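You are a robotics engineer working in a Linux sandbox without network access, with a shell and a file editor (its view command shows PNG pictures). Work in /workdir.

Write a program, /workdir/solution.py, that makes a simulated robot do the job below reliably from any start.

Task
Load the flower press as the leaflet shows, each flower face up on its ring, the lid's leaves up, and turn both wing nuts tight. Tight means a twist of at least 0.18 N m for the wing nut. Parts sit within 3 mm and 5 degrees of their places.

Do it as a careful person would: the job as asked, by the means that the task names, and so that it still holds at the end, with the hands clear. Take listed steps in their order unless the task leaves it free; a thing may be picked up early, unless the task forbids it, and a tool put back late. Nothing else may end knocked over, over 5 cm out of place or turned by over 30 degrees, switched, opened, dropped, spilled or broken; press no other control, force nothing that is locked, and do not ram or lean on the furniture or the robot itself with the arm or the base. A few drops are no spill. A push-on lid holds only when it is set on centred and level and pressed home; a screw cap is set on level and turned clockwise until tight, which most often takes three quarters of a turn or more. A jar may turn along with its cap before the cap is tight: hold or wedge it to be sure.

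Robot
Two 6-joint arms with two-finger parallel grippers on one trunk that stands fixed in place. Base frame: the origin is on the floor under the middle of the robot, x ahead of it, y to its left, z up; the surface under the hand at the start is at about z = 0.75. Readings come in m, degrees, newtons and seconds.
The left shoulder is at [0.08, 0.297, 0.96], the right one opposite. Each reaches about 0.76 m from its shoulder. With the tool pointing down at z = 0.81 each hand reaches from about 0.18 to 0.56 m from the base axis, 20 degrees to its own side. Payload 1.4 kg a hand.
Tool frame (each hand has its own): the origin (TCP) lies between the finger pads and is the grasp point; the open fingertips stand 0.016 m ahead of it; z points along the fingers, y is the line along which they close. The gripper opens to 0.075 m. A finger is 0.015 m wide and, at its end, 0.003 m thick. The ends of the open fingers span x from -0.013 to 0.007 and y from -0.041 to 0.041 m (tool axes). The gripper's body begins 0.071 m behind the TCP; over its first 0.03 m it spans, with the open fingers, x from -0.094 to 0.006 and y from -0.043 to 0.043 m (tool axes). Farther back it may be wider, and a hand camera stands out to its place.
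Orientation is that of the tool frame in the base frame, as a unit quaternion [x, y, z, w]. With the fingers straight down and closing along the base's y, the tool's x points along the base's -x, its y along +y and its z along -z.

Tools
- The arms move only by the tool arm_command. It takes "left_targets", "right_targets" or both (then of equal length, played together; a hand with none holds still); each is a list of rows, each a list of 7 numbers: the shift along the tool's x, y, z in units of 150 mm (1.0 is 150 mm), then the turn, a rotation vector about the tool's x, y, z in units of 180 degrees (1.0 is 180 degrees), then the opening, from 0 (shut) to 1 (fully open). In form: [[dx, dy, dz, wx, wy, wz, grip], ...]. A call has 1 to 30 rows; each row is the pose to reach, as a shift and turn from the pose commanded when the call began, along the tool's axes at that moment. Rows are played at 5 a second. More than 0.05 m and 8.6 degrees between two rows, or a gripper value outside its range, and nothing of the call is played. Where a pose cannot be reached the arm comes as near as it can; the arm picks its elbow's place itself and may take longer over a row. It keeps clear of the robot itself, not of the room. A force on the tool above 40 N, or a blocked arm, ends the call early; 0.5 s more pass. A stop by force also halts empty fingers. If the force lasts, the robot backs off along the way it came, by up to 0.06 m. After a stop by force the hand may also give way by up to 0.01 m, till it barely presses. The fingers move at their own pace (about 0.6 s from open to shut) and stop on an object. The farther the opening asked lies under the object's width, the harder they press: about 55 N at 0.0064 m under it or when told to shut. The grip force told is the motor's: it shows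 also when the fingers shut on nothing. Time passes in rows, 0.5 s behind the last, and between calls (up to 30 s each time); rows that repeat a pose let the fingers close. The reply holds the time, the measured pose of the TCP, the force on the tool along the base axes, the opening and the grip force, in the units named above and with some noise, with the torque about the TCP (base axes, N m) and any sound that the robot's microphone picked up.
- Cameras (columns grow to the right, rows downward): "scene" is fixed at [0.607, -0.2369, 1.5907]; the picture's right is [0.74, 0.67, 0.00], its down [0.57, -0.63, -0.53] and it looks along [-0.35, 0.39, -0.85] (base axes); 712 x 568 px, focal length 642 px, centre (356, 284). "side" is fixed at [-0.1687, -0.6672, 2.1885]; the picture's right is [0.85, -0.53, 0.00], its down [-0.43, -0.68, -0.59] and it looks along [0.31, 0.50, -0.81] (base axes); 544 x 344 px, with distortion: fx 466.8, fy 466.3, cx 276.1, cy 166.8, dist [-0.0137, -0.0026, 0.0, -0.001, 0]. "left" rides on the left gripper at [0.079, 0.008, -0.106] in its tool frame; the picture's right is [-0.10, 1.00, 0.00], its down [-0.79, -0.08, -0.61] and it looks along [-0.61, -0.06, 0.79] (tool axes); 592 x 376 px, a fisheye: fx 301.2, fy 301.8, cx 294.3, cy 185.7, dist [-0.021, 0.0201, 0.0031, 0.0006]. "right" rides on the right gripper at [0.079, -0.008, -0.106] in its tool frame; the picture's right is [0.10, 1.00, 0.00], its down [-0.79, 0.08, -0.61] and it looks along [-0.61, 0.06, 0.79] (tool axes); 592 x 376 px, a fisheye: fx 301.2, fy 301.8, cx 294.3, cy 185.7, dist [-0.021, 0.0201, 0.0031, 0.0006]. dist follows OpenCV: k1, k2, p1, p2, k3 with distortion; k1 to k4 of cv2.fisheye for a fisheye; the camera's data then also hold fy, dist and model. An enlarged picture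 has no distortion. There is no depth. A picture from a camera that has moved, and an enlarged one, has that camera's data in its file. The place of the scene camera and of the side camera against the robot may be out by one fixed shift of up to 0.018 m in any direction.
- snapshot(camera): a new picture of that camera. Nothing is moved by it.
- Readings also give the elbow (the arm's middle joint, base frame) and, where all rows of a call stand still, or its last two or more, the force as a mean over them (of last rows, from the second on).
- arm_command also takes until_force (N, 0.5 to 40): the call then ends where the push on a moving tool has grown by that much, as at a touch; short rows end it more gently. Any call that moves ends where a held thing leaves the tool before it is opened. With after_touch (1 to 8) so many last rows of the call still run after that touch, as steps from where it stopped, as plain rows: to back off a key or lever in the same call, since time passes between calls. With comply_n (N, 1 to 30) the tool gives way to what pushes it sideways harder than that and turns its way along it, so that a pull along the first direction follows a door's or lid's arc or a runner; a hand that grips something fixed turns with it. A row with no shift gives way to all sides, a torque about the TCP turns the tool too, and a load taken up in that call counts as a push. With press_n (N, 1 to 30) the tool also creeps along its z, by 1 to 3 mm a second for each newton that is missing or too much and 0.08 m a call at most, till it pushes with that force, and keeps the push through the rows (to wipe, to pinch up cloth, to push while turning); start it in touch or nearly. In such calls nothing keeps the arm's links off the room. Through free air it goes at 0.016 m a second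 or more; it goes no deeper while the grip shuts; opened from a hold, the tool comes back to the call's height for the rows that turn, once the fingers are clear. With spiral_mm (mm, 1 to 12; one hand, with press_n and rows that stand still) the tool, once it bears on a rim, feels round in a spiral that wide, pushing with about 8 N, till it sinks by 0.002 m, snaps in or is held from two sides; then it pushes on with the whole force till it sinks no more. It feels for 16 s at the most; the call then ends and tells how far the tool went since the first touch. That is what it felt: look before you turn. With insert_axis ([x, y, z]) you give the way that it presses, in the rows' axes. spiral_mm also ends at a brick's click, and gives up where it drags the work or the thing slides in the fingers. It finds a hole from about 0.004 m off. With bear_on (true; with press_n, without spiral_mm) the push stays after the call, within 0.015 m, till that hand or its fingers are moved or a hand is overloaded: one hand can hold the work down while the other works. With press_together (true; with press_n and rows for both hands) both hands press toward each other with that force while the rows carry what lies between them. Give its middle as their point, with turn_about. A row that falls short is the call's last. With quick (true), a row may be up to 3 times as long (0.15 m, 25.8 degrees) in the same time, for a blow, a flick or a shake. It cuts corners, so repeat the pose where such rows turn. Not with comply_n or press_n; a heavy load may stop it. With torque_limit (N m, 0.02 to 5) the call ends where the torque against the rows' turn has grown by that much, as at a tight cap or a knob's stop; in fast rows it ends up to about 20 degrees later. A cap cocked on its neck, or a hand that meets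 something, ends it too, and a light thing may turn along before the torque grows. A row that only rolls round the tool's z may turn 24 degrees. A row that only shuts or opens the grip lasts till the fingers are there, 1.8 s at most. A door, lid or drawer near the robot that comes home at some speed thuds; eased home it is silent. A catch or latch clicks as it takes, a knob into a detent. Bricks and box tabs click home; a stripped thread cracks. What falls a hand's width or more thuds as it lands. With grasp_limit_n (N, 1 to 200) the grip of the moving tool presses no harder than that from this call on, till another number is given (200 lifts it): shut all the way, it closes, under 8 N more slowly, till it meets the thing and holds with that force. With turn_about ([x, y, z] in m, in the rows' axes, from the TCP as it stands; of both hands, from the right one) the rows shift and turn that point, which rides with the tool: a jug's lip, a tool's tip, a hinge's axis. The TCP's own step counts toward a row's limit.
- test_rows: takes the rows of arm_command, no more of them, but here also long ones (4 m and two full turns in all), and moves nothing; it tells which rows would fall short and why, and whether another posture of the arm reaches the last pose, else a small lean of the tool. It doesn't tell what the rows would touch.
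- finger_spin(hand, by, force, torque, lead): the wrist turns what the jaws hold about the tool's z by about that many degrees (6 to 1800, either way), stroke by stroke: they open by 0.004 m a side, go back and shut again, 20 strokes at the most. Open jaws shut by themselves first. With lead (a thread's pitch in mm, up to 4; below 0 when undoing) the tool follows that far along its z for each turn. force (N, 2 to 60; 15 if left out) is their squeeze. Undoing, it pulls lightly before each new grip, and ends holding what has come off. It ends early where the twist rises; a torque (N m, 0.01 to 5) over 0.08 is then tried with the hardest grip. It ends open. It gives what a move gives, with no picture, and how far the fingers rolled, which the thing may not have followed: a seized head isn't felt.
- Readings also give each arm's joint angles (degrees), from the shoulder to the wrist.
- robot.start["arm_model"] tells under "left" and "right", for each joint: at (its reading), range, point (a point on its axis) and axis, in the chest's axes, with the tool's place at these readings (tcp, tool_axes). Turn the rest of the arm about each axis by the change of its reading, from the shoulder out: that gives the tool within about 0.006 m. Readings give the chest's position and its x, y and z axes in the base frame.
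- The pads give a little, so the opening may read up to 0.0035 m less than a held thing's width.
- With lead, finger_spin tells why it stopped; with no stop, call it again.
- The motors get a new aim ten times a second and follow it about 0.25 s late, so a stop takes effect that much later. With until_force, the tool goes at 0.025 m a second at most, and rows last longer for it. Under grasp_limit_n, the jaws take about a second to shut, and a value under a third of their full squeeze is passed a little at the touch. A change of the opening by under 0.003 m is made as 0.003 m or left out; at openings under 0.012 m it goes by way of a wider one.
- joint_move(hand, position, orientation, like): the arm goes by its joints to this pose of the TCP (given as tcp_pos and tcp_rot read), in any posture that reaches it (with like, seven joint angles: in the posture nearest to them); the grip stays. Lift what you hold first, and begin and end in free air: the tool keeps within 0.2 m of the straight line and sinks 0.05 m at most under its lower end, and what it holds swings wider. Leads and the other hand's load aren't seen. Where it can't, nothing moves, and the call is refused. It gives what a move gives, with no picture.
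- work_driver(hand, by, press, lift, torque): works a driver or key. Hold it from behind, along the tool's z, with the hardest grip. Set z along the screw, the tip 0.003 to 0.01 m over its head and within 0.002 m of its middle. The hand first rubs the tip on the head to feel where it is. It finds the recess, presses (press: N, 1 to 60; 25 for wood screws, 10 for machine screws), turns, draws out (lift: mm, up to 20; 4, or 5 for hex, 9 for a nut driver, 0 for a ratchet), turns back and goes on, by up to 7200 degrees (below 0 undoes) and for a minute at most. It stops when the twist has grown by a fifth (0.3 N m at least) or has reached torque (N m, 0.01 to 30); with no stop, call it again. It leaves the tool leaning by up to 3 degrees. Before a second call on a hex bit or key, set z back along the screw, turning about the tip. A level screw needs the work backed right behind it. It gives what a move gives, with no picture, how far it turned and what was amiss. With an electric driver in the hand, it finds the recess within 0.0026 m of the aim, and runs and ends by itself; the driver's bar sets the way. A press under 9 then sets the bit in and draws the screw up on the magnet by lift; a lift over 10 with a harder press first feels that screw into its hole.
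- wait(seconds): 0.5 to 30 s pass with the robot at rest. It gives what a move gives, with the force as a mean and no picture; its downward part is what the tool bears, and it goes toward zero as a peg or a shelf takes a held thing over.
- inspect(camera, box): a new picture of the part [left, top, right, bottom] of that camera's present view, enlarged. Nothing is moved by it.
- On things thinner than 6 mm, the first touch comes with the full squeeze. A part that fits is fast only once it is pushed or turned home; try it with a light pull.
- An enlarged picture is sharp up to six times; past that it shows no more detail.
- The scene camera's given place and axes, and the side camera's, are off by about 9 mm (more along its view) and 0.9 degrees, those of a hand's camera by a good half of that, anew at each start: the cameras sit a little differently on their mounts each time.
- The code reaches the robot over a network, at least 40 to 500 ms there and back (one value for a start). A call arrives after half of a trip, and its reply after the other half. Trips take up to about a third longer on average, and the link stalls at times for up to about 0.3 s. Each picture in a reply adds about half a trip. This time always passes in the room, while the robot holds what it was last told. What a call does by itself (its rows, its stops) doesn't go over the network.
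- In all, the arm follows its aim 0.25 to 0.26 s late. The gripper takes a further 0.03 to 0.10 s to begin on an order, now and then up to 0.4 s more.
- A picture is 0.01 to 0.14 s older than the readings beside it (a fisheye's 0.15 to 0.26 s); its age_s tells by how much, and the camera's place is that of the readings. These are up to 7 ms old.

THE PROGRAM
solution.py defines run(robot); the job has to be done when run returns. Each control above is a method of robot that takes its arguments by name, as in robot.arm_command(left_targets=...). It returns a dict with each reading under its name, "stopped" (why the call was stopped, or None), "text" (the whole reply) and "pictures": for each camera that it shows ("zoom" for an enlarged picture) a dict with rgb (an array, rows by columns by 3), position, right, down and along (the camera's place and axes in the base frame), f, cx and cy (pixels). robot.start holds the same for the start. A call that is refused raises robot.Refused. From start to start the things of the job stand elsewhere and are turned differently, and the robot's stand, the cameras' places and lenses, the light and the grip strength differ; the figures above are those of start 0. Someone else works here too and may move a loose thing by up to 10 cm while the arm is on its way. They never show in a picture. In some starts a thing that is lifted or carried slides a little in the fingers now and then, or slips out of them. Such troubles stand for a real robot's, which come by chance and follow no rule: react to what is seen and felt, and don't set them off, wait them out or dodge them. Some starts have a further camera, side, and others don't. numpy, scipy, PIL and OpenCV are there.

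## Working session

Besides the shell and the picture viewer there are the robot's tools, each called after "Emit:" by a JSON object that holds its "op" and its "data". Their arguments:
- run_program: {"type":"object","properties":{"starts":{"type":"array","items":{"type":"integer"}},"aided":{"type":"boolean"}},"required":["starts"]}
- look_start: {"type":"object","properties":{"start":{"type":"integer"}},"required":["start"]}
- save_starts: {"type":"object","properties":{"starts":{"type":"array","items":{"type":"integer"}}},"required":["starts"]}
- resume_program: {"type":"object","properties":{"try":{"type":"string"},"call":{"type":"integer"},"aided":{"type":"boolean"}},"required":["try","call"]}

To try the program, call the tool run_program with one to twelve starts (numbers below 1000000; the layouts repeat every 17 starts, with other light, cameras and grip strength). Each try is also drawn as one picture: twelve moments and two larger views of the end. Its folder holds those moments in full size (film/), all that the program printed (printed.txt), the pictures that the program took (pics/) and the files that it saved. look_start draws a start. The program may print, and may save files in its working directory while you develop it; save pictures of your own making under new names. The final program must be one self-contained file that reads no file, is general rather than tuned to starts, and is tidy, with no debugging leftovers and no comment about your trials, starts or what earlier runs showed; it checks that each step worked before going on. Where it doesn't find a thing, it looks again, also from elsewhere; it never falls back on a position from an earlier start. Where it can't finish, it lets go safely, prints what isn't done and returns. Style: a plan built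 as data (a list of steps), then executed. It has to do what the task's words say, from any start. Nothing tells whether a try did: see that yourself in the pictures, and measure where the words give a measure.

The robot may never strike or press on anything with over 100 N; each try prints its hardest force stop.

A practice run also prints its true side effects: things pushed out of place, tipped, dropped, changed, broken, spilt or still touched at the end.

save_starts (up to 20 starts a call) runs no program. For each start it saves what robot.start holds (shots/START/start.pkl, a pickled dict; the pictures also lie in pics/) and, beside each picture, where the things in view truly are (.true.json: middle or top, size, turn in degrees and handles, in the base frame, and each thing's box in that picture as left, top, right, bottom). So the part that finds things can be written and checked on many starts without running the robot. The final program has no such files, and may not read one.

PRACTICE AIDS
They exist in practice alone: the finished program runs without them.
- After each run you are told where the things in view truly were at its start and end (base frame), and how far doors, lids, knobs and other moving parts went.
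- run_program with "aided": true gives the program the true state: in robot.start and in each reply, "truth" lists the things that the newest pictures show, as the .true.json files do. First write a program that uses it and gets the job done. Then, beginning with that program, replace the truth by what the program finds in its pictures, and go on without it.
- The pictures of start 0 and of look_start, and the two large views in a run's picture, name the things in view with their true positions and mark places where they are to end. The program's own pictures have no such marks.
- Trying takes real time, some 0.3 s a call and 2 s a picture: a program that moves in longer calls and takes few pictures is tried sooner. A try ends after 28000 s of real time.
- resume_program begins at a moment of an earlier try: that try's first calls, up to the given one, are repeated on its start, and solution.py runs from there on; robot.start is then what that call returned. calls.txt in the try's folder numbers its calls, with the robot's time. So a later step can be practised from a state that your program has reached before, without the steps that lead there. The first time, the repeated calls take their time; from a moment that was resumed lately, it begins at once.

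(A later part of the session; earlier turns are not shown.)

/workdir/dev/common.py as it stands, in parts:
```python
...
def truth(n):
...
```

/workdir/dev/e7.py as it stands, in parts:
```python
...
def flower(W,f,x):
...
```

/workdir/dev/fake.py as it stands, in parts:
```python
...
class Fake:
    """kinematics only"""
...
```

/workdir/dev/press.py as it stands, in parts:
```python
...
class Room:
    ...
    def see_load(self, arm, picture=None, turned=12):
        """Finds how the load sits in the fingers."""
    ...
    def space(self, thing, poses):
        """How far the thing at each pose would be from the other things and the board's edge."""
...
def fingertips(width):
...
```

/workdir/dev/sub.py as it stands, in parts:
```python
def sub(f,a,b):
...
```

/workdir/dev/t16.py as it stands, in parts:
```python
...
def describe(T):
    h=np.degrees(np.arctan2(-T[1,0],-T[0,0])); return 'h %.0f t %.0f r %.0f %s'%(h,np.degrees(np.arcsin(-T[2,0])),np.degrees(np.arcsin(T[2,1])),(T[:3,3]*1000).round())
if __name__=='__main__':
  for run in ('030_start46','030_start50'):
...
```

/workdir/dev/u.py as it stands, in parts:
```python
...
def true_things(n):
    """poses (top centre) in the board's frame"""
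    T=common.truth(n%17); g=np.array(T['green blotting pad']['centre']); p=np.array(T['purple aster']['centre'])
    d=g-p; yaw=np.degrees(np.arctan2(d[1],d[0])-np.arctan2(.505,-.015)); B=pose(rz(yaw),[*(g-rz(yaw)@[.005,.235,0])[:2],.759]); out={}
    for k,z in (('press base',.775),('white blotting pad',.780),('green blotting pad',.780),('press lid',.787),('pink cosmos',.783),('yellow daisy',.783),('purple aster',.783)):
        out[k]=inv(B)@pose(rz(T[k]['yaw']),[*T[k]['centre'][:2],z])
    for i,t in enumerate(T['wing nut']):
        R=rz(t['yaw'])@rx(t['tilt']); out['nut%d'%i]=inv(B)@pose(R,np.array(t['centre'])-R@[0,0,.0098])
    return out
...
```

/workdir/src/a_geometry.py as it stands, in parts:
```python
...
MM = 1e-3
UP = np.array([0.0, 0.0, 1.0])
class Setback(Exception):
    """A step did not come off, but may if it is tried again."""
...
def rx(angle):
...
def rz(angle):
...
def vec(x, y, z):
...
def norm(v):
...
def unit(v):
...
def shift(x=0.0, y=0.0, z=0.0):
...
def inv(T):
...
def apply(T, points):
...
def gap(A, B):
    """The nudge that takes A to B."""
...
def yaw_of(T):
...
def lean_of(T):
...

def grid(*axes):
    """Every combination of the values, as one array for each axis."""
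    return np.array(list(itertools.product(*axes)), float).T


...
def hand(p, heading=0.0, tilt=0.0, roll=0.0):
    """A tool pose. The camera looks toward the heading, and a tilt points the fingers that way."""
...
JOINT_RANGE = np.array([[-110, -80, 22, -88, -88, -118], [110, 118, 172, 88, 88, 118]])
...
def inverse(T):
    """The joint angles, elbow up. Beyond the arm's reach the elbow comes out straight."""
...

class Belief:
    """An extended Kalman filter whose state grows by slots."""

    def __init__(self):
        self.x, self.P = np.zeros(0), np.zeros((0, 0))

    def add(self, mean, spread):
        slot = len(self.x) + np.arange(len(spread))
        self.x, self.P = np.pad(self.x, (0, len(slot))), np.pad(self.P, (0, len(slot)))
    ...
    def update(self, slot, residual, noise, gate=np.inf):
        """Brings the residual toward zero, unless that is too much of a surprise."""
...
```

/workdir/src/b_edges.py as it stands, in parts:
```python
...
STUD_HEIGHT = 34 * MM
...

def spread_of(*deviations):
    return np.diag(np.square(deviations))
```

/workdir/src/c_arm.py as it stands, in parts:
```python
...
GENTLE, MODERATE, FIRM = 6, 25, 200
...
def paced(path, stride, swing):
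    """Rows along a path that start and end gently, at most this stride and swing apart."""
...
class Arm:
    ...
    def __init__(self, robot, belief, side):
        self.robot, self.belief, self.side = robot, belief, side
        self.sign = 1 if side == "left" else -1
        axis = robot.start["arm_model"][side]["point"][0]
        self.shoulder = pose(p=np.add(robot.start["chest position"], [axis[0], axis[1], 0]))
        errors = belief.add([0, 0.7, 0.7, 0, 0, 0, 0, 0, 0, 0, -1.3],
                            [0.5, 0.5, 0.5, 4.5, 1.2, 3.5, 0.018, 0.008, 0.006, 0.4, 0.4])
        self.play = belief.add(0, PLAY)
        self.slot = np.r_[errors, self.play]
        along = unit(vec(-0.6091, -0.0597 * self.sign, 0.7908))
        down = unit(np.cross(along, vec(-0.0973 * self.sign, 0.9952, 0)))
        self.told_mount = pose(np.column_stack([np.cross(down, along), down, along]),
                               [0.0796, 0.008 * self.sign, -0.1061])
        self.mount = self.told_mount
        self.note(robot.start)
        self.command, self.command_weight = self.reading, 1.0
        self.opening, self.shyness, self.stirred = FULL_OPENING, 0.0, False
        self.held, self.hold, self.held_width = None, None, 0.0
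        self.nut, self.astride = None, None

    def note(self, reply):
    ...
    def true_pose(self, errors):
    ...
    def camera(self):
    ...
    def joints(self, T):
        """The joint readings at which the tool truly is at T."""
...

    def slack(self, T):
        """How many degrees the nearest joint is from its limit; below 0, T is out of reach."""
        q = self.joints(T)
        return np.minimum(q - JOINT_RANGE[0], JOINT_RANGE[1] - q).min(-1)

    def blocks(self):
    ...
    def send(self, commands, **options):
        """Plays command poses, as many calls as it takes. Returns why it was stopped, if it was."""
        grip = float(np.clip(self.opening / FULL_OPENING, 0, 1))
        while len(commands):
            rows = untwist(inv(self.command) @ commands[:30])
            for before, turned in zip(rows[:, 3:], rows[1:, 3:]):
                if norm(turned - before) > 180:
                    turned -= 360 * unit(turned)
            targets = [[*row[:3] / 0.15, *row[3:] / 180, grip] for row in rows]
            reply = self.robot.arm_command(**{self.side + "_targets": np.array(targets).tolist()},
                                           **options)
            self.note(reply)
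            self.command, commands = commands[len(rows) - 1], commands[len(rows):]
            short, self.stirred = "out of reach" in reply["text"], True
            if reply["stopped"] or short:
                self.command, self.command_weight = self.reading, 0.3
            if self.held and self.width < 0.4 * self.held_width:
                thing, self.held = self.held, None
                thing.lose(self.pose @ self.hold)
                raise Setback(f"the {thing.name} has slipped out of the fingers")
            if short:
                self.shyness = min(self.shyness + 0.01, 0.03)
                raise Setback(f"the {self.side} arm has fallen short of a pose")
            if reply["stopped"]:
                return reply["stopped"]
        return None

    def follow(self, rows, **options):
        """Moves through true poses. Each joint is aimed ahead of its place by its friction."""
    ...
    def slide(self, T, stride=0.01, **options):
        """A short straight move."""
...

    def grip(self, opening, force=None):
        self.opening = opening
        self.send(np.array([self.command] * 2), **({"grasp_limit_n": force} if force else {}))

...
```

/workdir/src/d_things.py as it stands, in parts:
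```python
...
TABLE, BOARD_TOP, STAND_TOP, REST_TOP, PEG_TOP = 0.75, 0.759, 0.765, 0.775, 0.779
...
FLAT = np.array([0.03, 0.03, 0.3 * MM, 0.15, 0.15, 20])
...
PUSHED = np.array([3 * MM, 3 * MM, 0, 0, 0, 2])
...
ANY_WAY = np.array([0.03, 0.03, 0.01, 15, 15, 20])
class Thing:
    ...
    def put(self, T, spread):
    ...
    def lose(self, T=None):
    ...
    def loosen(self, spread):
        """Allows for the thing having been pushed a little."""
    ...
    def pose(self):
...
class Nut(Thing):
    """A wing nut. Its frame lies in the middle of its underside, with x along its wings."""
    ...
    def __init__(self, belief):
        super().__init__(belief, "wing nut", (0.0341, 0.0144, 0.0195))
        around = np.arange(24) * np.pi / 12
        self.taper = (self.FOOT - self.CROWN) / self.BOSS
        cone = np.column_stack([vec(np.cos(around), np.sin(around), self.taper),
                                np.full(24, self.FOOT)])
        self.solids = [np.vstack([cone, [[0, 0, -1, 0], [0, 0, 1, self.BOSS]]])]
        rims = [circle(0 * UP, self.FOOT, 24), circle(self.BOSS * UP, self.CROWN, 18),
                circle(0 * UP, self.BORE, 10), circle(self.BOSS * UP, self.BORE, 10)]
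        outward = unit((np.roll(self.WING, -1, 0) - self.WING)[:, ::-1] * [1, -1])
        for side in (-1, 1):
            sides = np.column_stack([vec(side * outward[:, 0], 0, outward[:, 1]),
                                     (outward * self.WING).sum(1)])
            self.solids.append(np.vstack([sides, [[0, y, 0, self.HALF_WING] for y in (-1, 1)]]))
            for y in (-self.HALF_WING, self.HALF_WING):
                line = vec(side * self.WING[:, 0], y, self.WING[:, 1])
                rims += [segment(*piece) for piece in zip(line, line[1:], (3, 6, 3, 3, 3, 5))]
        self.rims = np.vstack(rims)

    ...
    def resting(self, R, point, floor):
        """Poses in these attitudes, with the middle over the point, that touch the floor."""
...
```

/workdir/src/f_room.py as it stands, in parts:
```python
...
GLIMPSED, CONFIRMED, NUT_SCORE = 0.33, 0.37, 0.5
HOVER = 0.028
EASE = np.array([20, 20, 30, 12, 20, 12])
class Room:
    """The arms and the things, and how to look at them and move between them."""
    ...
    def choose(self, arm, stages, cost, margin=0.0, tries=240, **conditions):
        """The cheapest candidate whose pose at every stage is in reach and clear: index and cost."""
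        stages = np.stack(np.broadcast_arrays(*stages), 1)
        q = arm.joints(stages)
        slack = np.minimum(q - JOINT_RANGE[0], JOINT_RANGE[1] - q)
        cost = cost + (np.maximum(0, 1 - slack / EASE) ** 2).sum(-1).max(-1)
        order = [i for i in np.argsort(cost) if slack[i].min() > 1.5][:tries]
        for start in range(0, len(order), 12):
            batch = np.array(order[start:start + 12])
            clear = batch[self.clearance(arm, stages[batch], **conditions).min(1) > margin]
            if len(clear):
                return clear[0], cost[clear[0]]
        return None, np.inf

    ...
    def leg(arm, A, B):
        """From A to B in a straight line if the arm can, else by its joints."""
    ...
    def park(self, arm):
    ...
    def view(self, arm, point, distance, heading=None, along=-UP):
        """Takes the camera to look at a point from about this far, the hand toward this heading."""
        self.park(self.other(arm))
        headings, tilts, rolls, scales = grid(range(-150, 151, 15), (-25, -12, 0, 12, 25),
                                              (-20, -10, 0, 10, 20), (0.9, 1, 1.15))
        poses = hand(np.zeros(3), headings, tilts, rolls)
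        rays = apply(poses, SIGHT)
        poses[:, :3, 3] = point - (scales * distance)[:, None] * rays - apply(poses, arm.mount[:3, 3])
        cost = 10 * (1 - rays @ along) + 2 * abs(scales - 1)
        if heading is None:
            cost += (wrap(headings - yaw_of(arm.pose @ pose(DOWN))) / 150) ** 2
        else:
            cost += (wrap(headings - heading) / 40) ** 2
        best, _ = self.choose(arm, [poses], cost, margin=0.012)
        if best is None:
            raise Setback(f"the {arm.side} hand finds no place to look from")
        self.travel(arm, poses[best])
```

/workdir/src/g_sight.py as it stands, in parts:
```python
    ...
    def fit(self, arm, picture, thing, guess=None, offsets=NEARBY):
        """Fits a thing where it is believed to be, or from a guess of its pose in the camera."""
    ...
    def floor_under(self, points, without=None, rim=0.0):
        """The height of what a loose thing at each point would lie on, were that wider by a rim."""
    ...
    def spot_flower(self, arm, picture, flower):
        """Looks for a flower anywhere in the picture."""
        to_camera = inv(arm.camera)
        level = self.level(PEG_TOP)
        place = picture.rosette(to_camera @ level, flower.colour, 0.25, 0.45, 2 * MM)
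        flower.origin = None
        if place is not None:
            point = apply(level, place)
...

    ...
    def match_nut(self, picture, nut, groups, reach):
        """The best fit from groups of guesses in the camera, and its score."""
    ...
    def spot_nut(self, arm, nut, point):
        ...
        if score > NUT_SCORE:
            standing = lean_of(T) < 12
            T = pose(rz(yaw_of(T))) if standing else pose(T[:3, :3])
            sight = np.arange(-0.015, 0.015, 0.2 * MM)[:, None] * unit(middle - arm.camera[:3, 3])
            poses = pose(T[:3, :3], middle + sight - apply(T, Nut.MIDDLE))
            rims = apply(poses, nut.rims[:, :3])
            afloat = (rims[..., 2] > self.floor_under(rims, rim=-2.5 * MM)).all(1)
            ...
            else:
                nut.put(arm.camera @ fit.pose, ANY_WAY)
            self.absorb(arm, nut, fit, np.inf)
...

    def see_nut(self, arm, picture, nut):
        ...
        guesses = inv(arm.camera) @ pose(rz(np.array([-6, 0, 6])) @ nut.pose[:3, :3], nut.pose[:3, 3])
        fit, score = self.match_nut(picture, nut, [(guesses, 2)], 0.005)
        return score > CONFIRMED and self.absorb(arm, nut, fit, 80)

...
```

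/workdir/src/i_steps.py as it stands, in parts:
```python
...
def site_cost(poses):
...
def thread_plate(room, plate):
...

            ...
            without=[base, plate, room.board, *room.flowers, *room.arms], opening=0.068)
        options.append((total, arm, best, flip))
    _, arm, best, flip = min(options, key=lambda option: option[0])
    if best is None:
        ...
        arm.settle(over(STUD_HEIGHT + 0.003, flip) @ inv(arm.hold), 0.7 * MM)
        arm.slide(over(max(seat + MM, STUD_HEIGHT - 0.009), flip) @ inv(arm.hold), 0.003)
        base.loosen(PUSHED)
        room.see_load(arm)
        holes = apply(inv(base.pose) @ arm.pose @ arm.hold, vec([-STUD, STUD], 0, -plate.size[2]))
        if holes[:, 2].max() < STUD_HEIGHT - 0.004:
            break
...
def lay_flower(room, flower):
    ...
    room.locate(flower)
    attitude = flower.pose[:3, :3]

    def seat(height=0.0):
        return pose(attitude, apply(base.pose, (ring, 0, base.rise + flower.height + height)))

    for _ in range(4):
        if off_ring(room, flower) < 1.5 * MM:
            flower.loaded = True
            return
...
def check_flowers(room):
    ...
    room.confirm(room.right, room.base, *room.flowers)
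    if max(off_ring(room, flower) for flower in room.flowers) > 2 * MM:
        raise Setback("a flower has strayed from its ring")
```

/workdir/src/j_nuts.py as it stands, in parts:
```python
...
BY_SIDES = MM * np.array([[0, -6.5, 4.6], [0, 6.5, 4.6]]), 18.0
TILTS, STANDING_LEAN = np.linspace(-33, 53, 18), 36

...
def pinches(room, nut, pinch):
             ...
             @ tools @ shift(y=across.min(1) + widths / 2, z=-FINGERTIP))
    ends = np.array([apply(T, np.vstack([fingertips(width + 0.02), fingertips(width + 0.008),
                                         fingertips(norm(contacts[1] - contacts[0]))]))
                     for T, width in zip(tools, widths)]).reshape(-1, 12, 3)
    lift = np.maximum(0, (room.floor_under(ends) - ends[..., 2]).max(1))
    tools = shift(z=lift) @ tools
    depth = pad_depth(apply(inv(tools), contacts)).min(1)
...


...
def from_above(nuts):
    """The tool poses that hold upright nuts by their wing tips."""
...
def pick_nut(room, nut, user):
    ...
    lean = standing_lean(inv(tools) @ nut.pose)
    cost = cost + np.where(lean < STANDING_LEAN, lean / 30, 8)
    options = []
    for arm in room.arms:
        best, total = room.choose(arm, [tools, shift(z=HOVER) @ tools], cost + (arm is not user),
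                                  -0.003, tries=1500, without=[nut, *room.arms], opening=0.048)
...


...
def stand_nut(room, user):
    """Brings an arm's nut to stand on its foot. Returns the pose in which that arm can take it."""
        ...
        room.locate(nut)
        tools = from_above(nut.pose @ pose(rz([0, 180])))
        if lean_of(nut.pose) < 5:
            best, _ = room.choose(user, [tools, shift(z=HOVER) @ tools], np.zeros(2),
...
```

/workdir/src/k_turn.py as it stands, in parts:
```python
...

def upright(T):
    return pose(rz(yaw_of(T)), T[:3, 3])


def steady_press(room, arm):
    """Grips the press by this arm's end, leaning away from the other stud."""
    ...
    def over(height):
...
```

```bash
cd /workdir/dev && cat > ed.py <<'E'
from sub import sub
# arm
sub('c_arm.py','''        self.note(robot.start)
''','''        self.reading = self.shoulder @ hand((0.33, 0, -0.06))
        belief.update(self.slot, lambda errors: gap(self.reading, self.true_pose(errors))[..., :3],
                      spread_of(*[2.5 * MM] * 3))
        self.note(robot.start)
''')
sub('c_arm.py','''    def slack(self, T):
        """How many degrees the nearest joint is from its limit; below 0, T is out of reach."""
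        q = self.joints(T)
        return np.minimum(q - JOINT_RANGE[0], JOINT_RANGE[1] - q).min(-1)
''','''    def margins(self, T):
        """How many degrees each joint is from its limit. The true elbow may be the straighter."""
        q = self.joints(T)
        margins = np.minimum(q - JOINT_RANGE[0], JOINT_RANGE[1] - q)
        elbow = inverse(inv(self.shoulder) @ T)[..., 2]
        margins[..., 2] = np.minimum(margins[..., 2], elbow - JOINT_RANGE[0, 2])
        return margins

    def slack(self, T):
        """The least of the margins; below 0, T is out of reach."""
        return self.margins(T).min(-1)
''')
sub('f_room.py','''        q = arm.joints(stages)
        slack = np.minimum(q - JOINT_RANGE[0], JOINT_RANGE[1] - q)
''','''        slack = arm.margins(stages)
''')
sub('c_arm.py','''                thing.lose(self.pose @ self.hold)
''','''                thing.lose(self.pose @ self.hold)
                self.grip(self.held_width)
''')
sub('c_arm.py','''    def grip(self, opening''','''    def stir(self, T, radius):
        """Circles twice round T, so that what is pressed on there finds its way in."""
        share = np.arange(1, 25) / 24
        radii = radius * np.minimum(1, 4 * np.minimum(share, 1 - share))
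        self.follow(pose(p=radii[:, None] * rz(720 * share)[:, 0]) @ T)

    def grip(self, opening''')
# flowers
sub('g_sight.py','flower.colour, 0.25, 0.45, 2 * MM)','flower.colour, 0.23, 0.39, 2 * MM)')
sub('i_steps.py','''    attitude = flower.pose[:3, :3]

    def seat(height=0.0):
        return pose(attitude, apply(base.pose, (ring, 0, base.rise + flower.height + height)))
''','''    attitude = rz(0 if flower.pose[:3, 0] @ base.pose[:3, 0] > 0 else 180)

    def seat(height=0.0):
        return base.pose @ pose(attitude, (ring, 0, base.rise + flower.height + height))
''')
sub('i_steps.py','< 1.5 * MM:\n            flower.loaded','< 1.7 * MM:\n            flower.loaded')
sub('i_steps.py','room.flowers) > 2 * MM:','room.flowers) > 2.2 * MM:')
sub('i_steps.py','''        if best is None:
            raise Setback(f"neither hand can take the {flower.name}")''','''        if best is None:
            flower.lose()
            raise Setback(f"neither hand can take the {flower.name}")''')
# threading
sub('i_steps.py','''        options.append((total, arm, best, flip))
''','''        options.append((total + abs(gap(plate.pose, over(0, flip))[5]) / 400, arm, best, flip))
''')
sub('i_steps.py','''        arm.slide(over(max(seat + MM, STUD_HEIGHT - 0.009), flip) @ inv(arm.hold), 0.003)
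''','''        pressed = over(STUD_HEIGHT - 0.009, flip) @ inv(arm.hold)
        arm.slide(pressed, 0.003)
        if gap(pressed, arm.pose)[2] > 0.004:
            arm.stir(pressed, 2.5 * MM)
''')
sub('i_steps.py','STUD_HEIGHT - 0.004:','STUD_HEIGHT - 0.0033:')
sub('i_steps.py','''    if best is None:
        raise Setback(f"neither hand can take the {plate.name}")''','''    if best is None:
        plate.lose()
        raise Setback(f"neither hand can take the {plate.name}")''')
# nuts
sub('g_sight.py','''        fit, score = self.match_nut(picture, nut, [(guesses, 2)], 0.005)
''','''        fit, score = self.match_nut(picture, nut, [(guesses, 3)], 0.012)
        nut.loosen(PUSHED)
''')
sub('j_nuts.py','''    ends = np.array([apply(T, np.vstack([fingertips(width + 0.02), fingertips(width + 0.008),
                                         fingertips(norm(contacts[1] - contacts[0]))]))
                     for T, width in zip(tools, widths)]).reshape(-1, 12, 3)
    lift = np.maximum(0, (room.floor_under(ends) - ends[..., 2]).max(1))
''','''    lift = np.zeros(len(tools))
    for spread in (widths + 0.02, widths + 0.008, norm(contacts[1] - contacts[0])):
        for side in (-0.5, 0.5):
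            ends = apply(tools @ shift(y=side * spread), FINGER_END)
            lift = np.maximum(lift, (room.floor_under(ends, rim=2 * MM) - ends[..., 2]).max(1))
''')
sub('j_nuts.py','TILTS, STANDING_LEAN','FINGER_END = MM * vec([6, 0, -6, -12.5, -19, -26], 0, [15.5, 15.5, 15.5, 7.5, 0, -8])\nTILTS, STANDING_LEAN')
sub('j_nuts.py','''    cost = cost + np.where(lean < STANDING_LEAN, lean / 30, 8)
''','''    cost = cost + np.where(lean < STANDING_LEAN, lean / 30, 8)
    for failed in nut.tried:
        cost += 6 * np.exp(-(norm(gap(failed, tools)[:, 3:]) / 25) ** 2)
''')
sub('j_nuts.py','''    if best is None:
        raise Setback(f"neither hand can take the {nut.name}")
    room.take(arm, nut, tools[best], MODERATE, widths[best], touch[best])
    room.see_load(arm, turned=24)
''','''    if best is None:
        nut.lose()
        raise Setback(f"neither hand can take the {nut.name}")
    nut.tried.append(tools[best])
    room.take(arm, nut, tools[best], MODERATE, widths[best], touch[best])
    room.see_load(arm, turned=24)
    nut.tried.clear()
''')
sub('d_things.py','''        around = np.arange(24)''','''        self.tried = []  # the tool poses that have failed to pick it up
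        around = np.arange(24)''')
sub('j_nuts.py','''        tools = from_above(nut.pose @ pose(rz([0, 180])))
        if lean_of(nut.pose) < 5:''','''        tools = from_above(upright(nut.pose) @ pose(rz([0, 180])))
        if lean_of(nut.pose) < STANDING:''')
sub('k_turn.py','''def upright(T):
    return pose(rz(yaw_of(T)), T[:3, 3])


''','')
sub('a_geometry.py','''def grid(''','''def upright(T):
    return pose(rz(yaw_of(T)), T[:3, 3])


def grid(''')
sub('b_edges.py','''

def spread_of(*deviations):
    return np.diag(np.square(deviations))
''','')
sub('a_geometry.py','''class Belief:''','''def spread_of(*deviations):
    return np.diag(np.square(deviations))


class Belief:''')
sub('g_sight.py','''            standing = lean_of(T) < 12
            T = pose(rz(yaw_of(T))) if standing else pose(T[:3, :3])
            sight = np.arange(-0.015, 0.015, 0.2 * MM)[:, None] * unit(middle - arm.camera[:3, 3])
            poses = pose(T[:3, :3], middle + sight - apply(T, Nut.MIDDLE))
''','''            standing = lean_of(T) < STANDING
            R = (upright(T) if standing else T)[:3, :3]
            sight = np.arange(-0.015, 0.015, 0.2 * MM)[:, None] * unit(middle - arm.camera[:3, 3])
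            poses = pose(R, middle + sight - R @ Nut.MIDDLE)
''')
sub('g_sight.py','nut.put(arm.camera @ fit.pose, ANY_WAY)','nut.put(T, ANY_WAY)')
sub('f_room.py','HOVER = 0.028','HOVER, STANDING = 0.028, 12')
E
python3 ed.py && ../build.sh && cat > t14.py <<'E'
from u import *
import time,fake,press,sys
from t16 import describe
def setup(n,d4=0):
    W=Room(fake.Fake(n)); T=common.truth(n); TT=true_things(n)
    for a in W.arms:
        W.belief.update(a.slot,lambda x:x[...,3:4]-d4,np.eye(1)*1e-4)
    g=np.array(T['green blotting pad']['centre']); p=np.array(T['purple aster']['centre']); d=g-p; yaw=np.degrees(np.arctan2(d[1],d[0])-np.arctan2(.505,-.015)); B=pose(rz(yaw),[*(g-rz(yaw)@[.005,.235,0])[:2],.759])
    W.board.put(B,FLAT)
    for i in (0,1):
        X=B@TT['nut%d'%i]; rims=apply(X,W.nuts[i].rims[:,:3]); X=shift(z=(W.floor_under(rims,rim=-.0025)-rims[:,2]).max())@X; W.nuts[i].put(X,FLAT)
    places=W.places(.01)+UP*.016; sites=np.concatenate([pose(rz(y),places) for y in (-100,-90,-80)]); sites=sites[site_cost(sites)<8]
    W.base.put(sites[(site_cost(sites) + (np.maximum(0, 0.04 - W.space(W.base, sites)) / 0.012) ** 2).argmin()],FLAT); W.base.rise=.026
    for a in W.arms: W.park(a)
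    return W
def take(s,arm,thing,target,force,width,touch=False):
    print(' take',arm.side[0],describe(target),'w %.0f sl %.0f'%(width*1000,arm.slack(target)),end=' '); arm.follow(paced(W.leg(arm,arm.pose,target),.02,5)); arm.held,arm.hold=thing,inv(target)@thing.pose; arm.width=width; thing.lose()
def travel(s,arm,T):
    N=T@arm.hold; print('-> lean %.0f'%lean_of(N),end=' '); nut=arm.held; arm.held=None; m=apply(N,Nut.MIDDLE)
    nut.put(min((nut.resting(rz(yaw_of(N))@rx(t),m,BOARD_TOP) for t in (0,112,-112)),key=lambda X:norm(gap(X,N)[3:])),FLAT); raise StopIteration
if __name__=='__main__':
 for n,i in eval(sys.argv[1]):
  for d4 in eval(sys.argv[2]):
    W=setup(n,d4); nut=W.nuts[i]; user=W.left if nut.pose[1,3]>W.nuts[1-i].pose[1,3] else W.right
    W.take=lambda *a:take(W,*a); W.see_load=lambda *a,**k:0; W.travel=lambda *a:travel(W,*a)
    print(n,i,'d4',d4,user.side[0],end=''); t0=time.time()
    for k in range(4):
        try: user.nut=nut; stand_nut(W,user); print('ok %.0fs'%(time.time()-t0)); break
        except StopIteration: pass
        except Setback as e: print('  !!',e); break
E
python3 t14.py "[(2,0),(7,0),(8,1),(9,0),(10,0),(11,0),(12,0),(12,1),(13,0),(15,0),(1,0),(14,1)]" "(-6,0,6)"
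```

```text
2 0 d4 -6 l take l h -0 t 38 r 0 [594. 199. 766.] w 34 sl 57 -> lean 112  take l h -0 t -31 r 0 [307. 193. 775.] w 34 sl 12 -> lean 28 ok 4s
2 0 d4 0 l take l h -0 t 38 r 0 [594. 199. 766.] w 34 sl 66 -> lean 112  take l h -0 t -31 r 0 [347. 173. 775.] w 34 sl 13 -> lean 28 ok 3s
2 0 d4 6 l take l h -0 t 38 r 0 [594. 199. 766.] w 34 sl 66 -> lean 112  take l h -0 t -31 r 0 [367. 194. 775.] w 34 sl 21 -> lean 28 ok 4s
7 0 d4 -6 r take l h 35 t 51 r 0 [631. 132. 773.] w 34 sl 22 -> lean 134  take r h -75 t -31 r 0 [517. -46. 775.] w 34 sl 12 -> lean 28 ok 3s
7 0 d4 0 r take l h 35 t 51 r 0 [631. 132. 773.] w 34 sl 36 -> lean 134  take r h -90 t -31 r 0 [555. -26. 775.] w 34 sl 8 -> lean 28 ok 3s
7 0 d4 6 r take l h 35 t 51 r 0 [631. 132. 773.] w 34 sl 36 -> lean 134  take r h -90 t -31 r 0 [555. -26. 775.] w 34 sl 7 -> lean 28 ok 4s
8 1 d4 -6 l take l h -20 t -0 r 0 [282.  54. 766.] w 34 sl 45 -> lean 110  take l h 5 t 51 r 0 [351. 209. 773.] w 34 sl 15 -> lean 28 ok 3s
8 1 d4 0 l take l h -20 t -0 r 0 [282.  54. 766.] w 34 sl 53 -> lean 110  take l h 5 t 45 r 0 [352. 209. 774.] w 34 sl 15 -> lean 34 ok 3s
8 1 d4 6 l take l h -20 t -0 r 0 [282.  54. 766.] w 34 sl 60 -> lean 110  take l h 20 t 51 r 0 [351. 206. 773.] w 34 sl 13 -> lean 28 ok 4s
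9 0 d4 -6 r take r h 70 t 51 r 0 [534. -72. 773.] w 34 sl 48 -> lean 134  take r h 90 t -31 r 0 [238. -68. 775.] w 34 sl 14 -> lean 28 ok 3s
9 0 d4 0 r take r h 70 t 51 r 0 [534. -72. 773.] w 34 sl 49 -> lean 134  take r h 110 t -25 r 0 [477. -70. 776.] w 34 sl 16 -> lean 34 ok 3s
9 0 d4 6 r take r h 70 t 51 r 0 [534. -72. 773.] w 34 sl 50 -> lean 134  take r h 105 t -31 r 0 [457. -68. 775.] w 34 sl 14 -> lean 28 ok 3s
10 0 d4 -6 r take r h -115 t -31 r -4 [ 565. -284.  774.] w 34 sl 16 -> lean 36 ok 2s
10 0 d4 0 r take r h -115 t -31 r -4 [ 565. -284.  774.] w 34 sl 16 -> lean 36 ok 2s
10 0 d4 6 r take r h -115 t -31 r -4 [ 565. -284.  774.] w 34 sl 17 -> lean 36 ok 2s
11 0 d4 -6 l take l h 5 t 45 r 0 [592.  43. 765.] w 34 sl 39 -> lean 134  take l h 70 t -25 r 0 [468. 123. 776.] w 34 sl 26 -> lean 34 ok 4s
11 0 d4 0 l take l h 5 t 45 r 0 [592.  43. 765.] w 34 sl 49 -> lean 134  take l h 50 t 45 r 0 [443. -10. 774.] w 34 sl 15 -> lean 34 ok 4s
11 0 d4 6 l take l h 5 t 45 r 0 [592.  43. 765.] w 34 sl 49 -> lean 134  take l h 50 t 45 r 0 [443. -10. 774.] w 34 sl 12 -> lean 34 ok 4s
12 0 d4 -6 l take l h -40 t -15 r 14 [231.  11. 771.] w 21 sl 15 -> lean 108  take l h -100 t -31 r 0 [291. 148. 775.] w 34 sl 31 -> lean 28 ok 4s
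12 0 d4 0 l take l h -40 t -15 r 14 [231.  11. 771.] w 21 sl 23 -> lean 108  take l h -100 t -31 r 0 [291. 148. 775.] w 34 sl 37 -> lean 28 ok 4s
12 0 d4 6 l take l h -40 t -15 r 14 [231.  11. 771.] w 21 sl 30 -> lean 108  take l h -100 t -31 r 0 [291. 148. 775.] w 34 sl 44 -> lean 28 ok 3s
12 1 d4 -6 r take r h -5 t 45 r 0 [586.   7. 765.] w 20 sl 25 -> lean 97  take r h 35 t 51 r 0 [520. -76. 773.] w 34 sl 66 -> lean 28 ok 4s
12 1 d4 0 r take r h -5 t 45 r 0 [586.   7. 765.] w 20 sl 37 -> lean 97  take r h 65 t 51 r 0 [514.  60. 773.] w 34 sl 63 -> lean 28 ok 5s
12 1 d4 6 r take r h -5 t 45 r 0 [590.   7. 765.] w 20 sl 35 -> lean 97  take r h 65 t 51 r 0 [514.  60. 773.] w 34 sl 64 -> lean 28 ok 5s
13 0 d4 -6 l take l h -30 t -15 r 0 [212.  68. 767.] w 34 sl 33 -> lean 111  take l h -120 t -31 r 0 [301.  59. 775.] w 34 sl 28 -> lean 28 ok 3s
13 0 d4 0 l take l h -30 t -15 r 0 [212.  68. 767.] w 34 sl 41 -> lean 111  take l h -120 t -31 r 0 [301.  59. 775.] w 34 sl 34 -> lean 28 ok 4s
13 0 d4 6 l take l h -30 t -15 r 0 [212.  68. 767.] w 34 sl 49 -> lean 111  take l h -120 t -31 r 0 [301.  59. 775.] w 34 sl 40 -> lean 28 ok 5s
15 0 d4 -6 r take r h 105 t -15 r -5 [ 593. -244.  769.] w 34 sl 9 -> lean 123  take r h -75 t -31 r 0 [476. -94. 775.] w 34 sl 29 -> lean 28 ok 3s
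15 0 d4 0 r take r h -75 t 38 r 0 [ 592. -236.  766.] w 34 sl 8 -> lean 126  take r h 110 t -25 r 0 [472. -64. 776.] w 34 sl 15 -> lean 34 ok 4s
15 0 d4 6 r take r h -75 t 38 r 0 [ 592. -236.  766.] w 34 sl 8 -> lean 126  take r h 110 t -31 r 0 [471. -63. 775.] w 34 sl 12 -> lean 28 ok 4s
1 0 d4 -6 l take l h -15 t 51 r 0 [589.  25. 773.] w 34 sl 54 -> lean 28 ok 2s
1 0 d4 0 l take l h -15 t 51 r 0 [589.  25. 773.] w 34 sl 62 -> lean 28 ok 4s
1 0 d4 6 l take l h -15 t 51 r 0 [589.  25. 773.] w 34 sl 62 -> lean 28 ok 3s
14 1 d4 -6 l take l h -30 t 45 r 0 [607.  39. 774.] w 21 sl 41 -> lean 112  take l h -75 t 45 r 0 [560.   1. 774.] w 34 sl 31 -> lean 34 ok 4s
14 1 d4 0 l take l h -30 t 38 r 0 [609.  38. 775.] w 21 sl 37 -> lean 112  take l h 90 t -31 r 0 [563.  -4. 775.] w 34 sl 5 -> lean 28 ok 3s
14 1 d4 6 l take l h -30 t 38 r 0 [609.  38. 775.] w 21 sl 37 -> lean 112  take l h 90 t -31 r 0 [563.  -4. 775.] w 34 sl 4 -> lean 28 ok 4s
```

```bash
cd /workdir && ls && wc -l src/*.py dev/press.py && cat solution.py && cat dev/full.py dev/p12.py dev/hook.py && cat build.sh mk.sh rep.sh
```

```text
build.sh
dev
mk.sh
pics
rep.sh
runs
shots
solution.py
src
start0
v
   230 src/a_geometry.py
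   276 src/b_edges.py
   231 src/c_arm.py
   172 src/d_things.py
   138 src/f_room.py
   285 src/g_sight.py
   111 src/h_hands.py
   189 src/i_steps.py
   143 src/j_nuts.py
   200 src/k_turn.py
    68 src/l_plan.py
  2043 dev/press.py
  4086 total
import sys
sys.path.insert(0,'/workdir/dev')
from e18 import run
"""runs the plan with a mark after every step; UNTIL = first step not to run; FROM = (run, mark) to resume"""
from hook import *
import press,builtins,traceback
REPORT=open('report.txt','w')
def say(*a): builtins.print(*a,file=REPORT,flush=True); trace(*a)
press.print=lambda *a: say('t %.0f c %d'%(ROOM[0].robot.clock,ROOM[0].robot.n),*a)
_see=press.see_on_stud
def see(W,a):
    g=_see(W,a); say('      off %.0f'%g,fmt(inv(W.base.pose)@a.nut.pose),[(x[0][2],x[1]) for x in tr('nut') if x[0][2]>.8],[(x[0][2],x[2]) for x in tr('lid')]); return g
press.see_on_stud=see
_wind=press.wind
def wind(a,*k,**o):
    w=a.width; r=_wind(a,*k,**o); say('      t %.0f wind %s %.0f w %.1f %.1f f %.0f'%(a.robot.clock,a.side[0],k[2],w*1000,a.width*1000,a.robot.last[a.side+'_gripper_force']),a.torque,a.force,(a.robot.last['stopped'] or '')[:70]); return r
press.wind=wind
def flowers(W):
    b=tr('press base')
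    if not b: return
    B=pose(rz(b[0][1]),b[0][0]); out=[]
    for n in ('pink','yellow','purple','white blot'):
        out+=['%s %s t%s'%(n,(apply(inv(B),x[0])*1000).round(1),x[2]) for x in tr(n)]
    say('      TRUE',*out,'| seen',[round(off_ring(W,f)*1000,1) for f in W.flowers],'yaw',b[0][1],round(yaw_of(W.base.pose)))
def go(robot,until=99,source=None):
    robot=Count(robot); i=0
    if source: W=restore(source[0],source[1],robot); i=source[1]
    else: W=Room(robot)
    plan=make_plan(W); t0=time.process_time()
    try:
        while i<min(until,len(plan)):
            if not carry_out(W,*plan[i]): say('GAVE UP',plan[i][0]); break
            if plan[i][1] is check_flowers: flowers(W)
            if plan[i][1] is stand_nut: say('      nuts',[fmt(n.pose) if n.known else None for n in W.nuts],tr('nut'))
            i+=1; MARKS[i]=(robot.n,freeze(W)); trace('MARK',i,'call',robot.n)
        print('steps',i,'cpu %.0f'%(time.process_time()-t0))
    except BaseException: say(traceback.format_exc()); raise
    finally: save()
from full import go
def run(robot): go(robot,12)
"""development logging: keeps every picture with the state of the Room at that moment"""
import press,pickle,sys,io,os
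from press import *
np.set_printoptions(suppress=True,linewidth=200,precision=2)
ITEMS=[]; ROOM=[None]; K=np.repeat([1000,1],3); TRACE=open('trace.txt','w')
def trace(*a): print(*a,file=TRACE,flush=True)
class Count:
    def __init__(s,r): s.r=r; s.n=0; s.start=r.start; s.Refused=r.Refused; s.clock=0; s.last=None; s.truth=r.start.get('truth')
    def __getattr__(s,k):
        f=getattr(s.r,k)
        def call(**kw):
            s.n+=1; r=f(**kw); s.clock=r.get('clock',s.clock); s.last=r
            if r.get('truth'): s.truth=r['truth']
            if r.get('stopped'): trace('   call',s.n,'STOP',r['stopped'])
            for l in r['text'].split('\n'):
                if 'sound' in l or 'hear' in l: trace('   call',s.n,l)
            return r
        return call
class P(pickle.Pickler):
    def persistent_id(s,o): return 'robot' if isinstance(o,Count) else None
def freeze(W):
    b=io.BytesIO(); P(b).dump(W); return b.getvalue()
def thaw(data,robot):
    u=pickle.Unpickler(io.BytesIO(data)); u.persistent_load=lambda i: robot; return u.load()
_pic=Arm.picture
def picture(s,*a,**k):
    r0=s.reading; p=_pic(s,*a,**k); r=s.robot.last; W=ROOM[0]; p.index=len(ITEMS); tag=sys._getframe(1).f_code.co_name
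    z=dict(r['pictures']['zoom']); z['rgb']=cv2.imencode('.png',z['rgb'],[cv2.IMWRITE_PNG_COMPRESSION,1])[1]
    ITEMS.append(dict(side=s.side,pic=z,tag=tag,state=freeze(W),truth=r.get('truth'),call=s.robot.n))
    trace('pic',p.index,'call',s.robot.n,'t',s.robot.clock,s.side,tag,sys._getframe(2).f_code.co_name,'creep',untwist(inv(r0)@s.reading)*K)
    return p
Arm.picture=picture
_fit=Fit.__init__
def fit(s,picture,model,guess,*a,**k):
    _fit(s,picture,model,guess,*a,**k)
    if not isinstance(getattr(model,'__self__',None),Nut): pass
    if 0: trace('   fit',getattr(getattr(model,'__self__',None),'name','?'),'match %.2f marked %.2f seen %.2f'%(s.match,s.marked,s.seen),untwist(inv(guess)@s.pose)*K)
Fit.__init__=fit
_up=Belief.update
def update(s,*a,**k):
    r=_up(s,*a,**k); trace('   surprise %.1f'%s.surprise,'' if r else 'REJECTED'); return r
Belief.update=update
_init=Room.__init__
def init(s,robot): ROOM[0]=s; _init(s,robot)
Room.__init__=init
_settle=Arm.settle; _slide=Arm.slide
def settle(s,T,*a,**k):
    s.log=[]; r=_settle(s,T,*a,**k)
    trace('   settle',a[:1],[np.round(gap(p,T)[:3]*1000,1).tolist() for p in s.log],gap(s.pose,T)[3:],'F',s.force); s.log=[]; return r
def slide(s,*a,**k):
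    r=_slide(s,*a,**k); s.__dict__.setdefault('log',[]).append(s.pose); return r
Arm.settle=settle; Arm.slide=slide
MARKS={}
def mark(name):
    W=ROOM[0]; MARKS[name]=(W.robot.n,freeze(W)); print('MARK',name,'call',W.robot.n,'t',W.robot.clock); trace('MARK',name,'call',W.robot.n)
def restore(run,name,robot):
    n,data=pickle.load(open(f'/workdir/runs/{run}/marks.pkl','rb'))[name]; robot.n=n; W=ROOM[0]=thaw(data,robot)
    for a in W.arms: a.__dict__.setdefault('shyness',0); a.__dict__.setdefault('stirred',False); a.__dict__.setdefault('astride',W.base if a.__dict__.get('steadying') else None)
    W.base.__dict__.setdefault('filled',set()); return W
def save(robot=None):
    pickle.dump(dict(items=ITEMS),open('log.pkl','wb')); pickle.dump(MARKS,open('marks.pkl','wb'))
def fmt(T): return '%s yaw %.1f lean %.1f'%(np.round(T[:3,3]*1000,1),yaw_of(T),lean_of(T))
def tr(name): return [(x['centre'],x['yaw'],x.get('tilt')) for x in (ROOM[0].robot.truth or []) if name in x['name']]

_rfit=Room.fit; _mn=Room.match_nut
def rfit(s,arm,picture,thing,*a,**k):
    f=_rfit(s,arm,picture,thing,*a,**k); trace('   fit',thing.name,'match %.2f marked %.2f seen %.2f'%(f.match,f.marked,f.seen),untwist(inv(inv(arm.camera)@thing.pose)@f.pose)*K); return f
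def mn(s,picture,nut,groups,reach):
    f,sc=_mn(s,picture,nut,groups,reach); g=groups[0][0]; trace('   nut score %.2f match %.2f seen %.2f'%(sc,f.match,f.seen),untwist(inv(g[len(g)//2])@f.pose)*K if len(groups)==1 else ''); picture.nutfit=f.pose
    if hasattr(picture,'index'): ITEMS[picture.index]['nutfit']=f.pose
    return f,sc
Room.fit=rfit; Room.match_nut=mn
_sl=Room.see_load
def sl(s,arm,*a,**k):
    h=arm.hold; _sl(s,arm,*a,**k); trace('   load',arm.held.name,'w %.1f'%(arm.width*1000),untwist(inv(h)@arm.hold)*K)
Room.see_load=sl
def attempt(W,f,*a):
    for i in range(3):
        try: return f(W,*a)
        except Setback as e:
            print('SETBACK',e,'call',W.robot.n); trace('SETBACK',e)
            for arm in W.arms:
                if arm.held: W.set_down(arm)
    raise RuntimeError
#!/bin/bash
cd /workdir; cat src/[a-z]_*.py > dev/press.py
#!/bin/bash
printf "import sys\nsys.path.insert(0,'/workdir/dev')\nfrom $1 import run\n" > /workdir/solution.py
#!/bin/bash
for d in /workdir/runs/$1_start*; do echo "== $(basename $d) $(grep -c Done: $d/report.txt) steps, $(grep -a '^t ' $d/report.txt | tail -1 | cut -d' ' -f1-4)"; grep -a -v 'Done:\|      off\|wind \|      nuts' $d/report.txt | cut -c1-${2:-200}; done
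```

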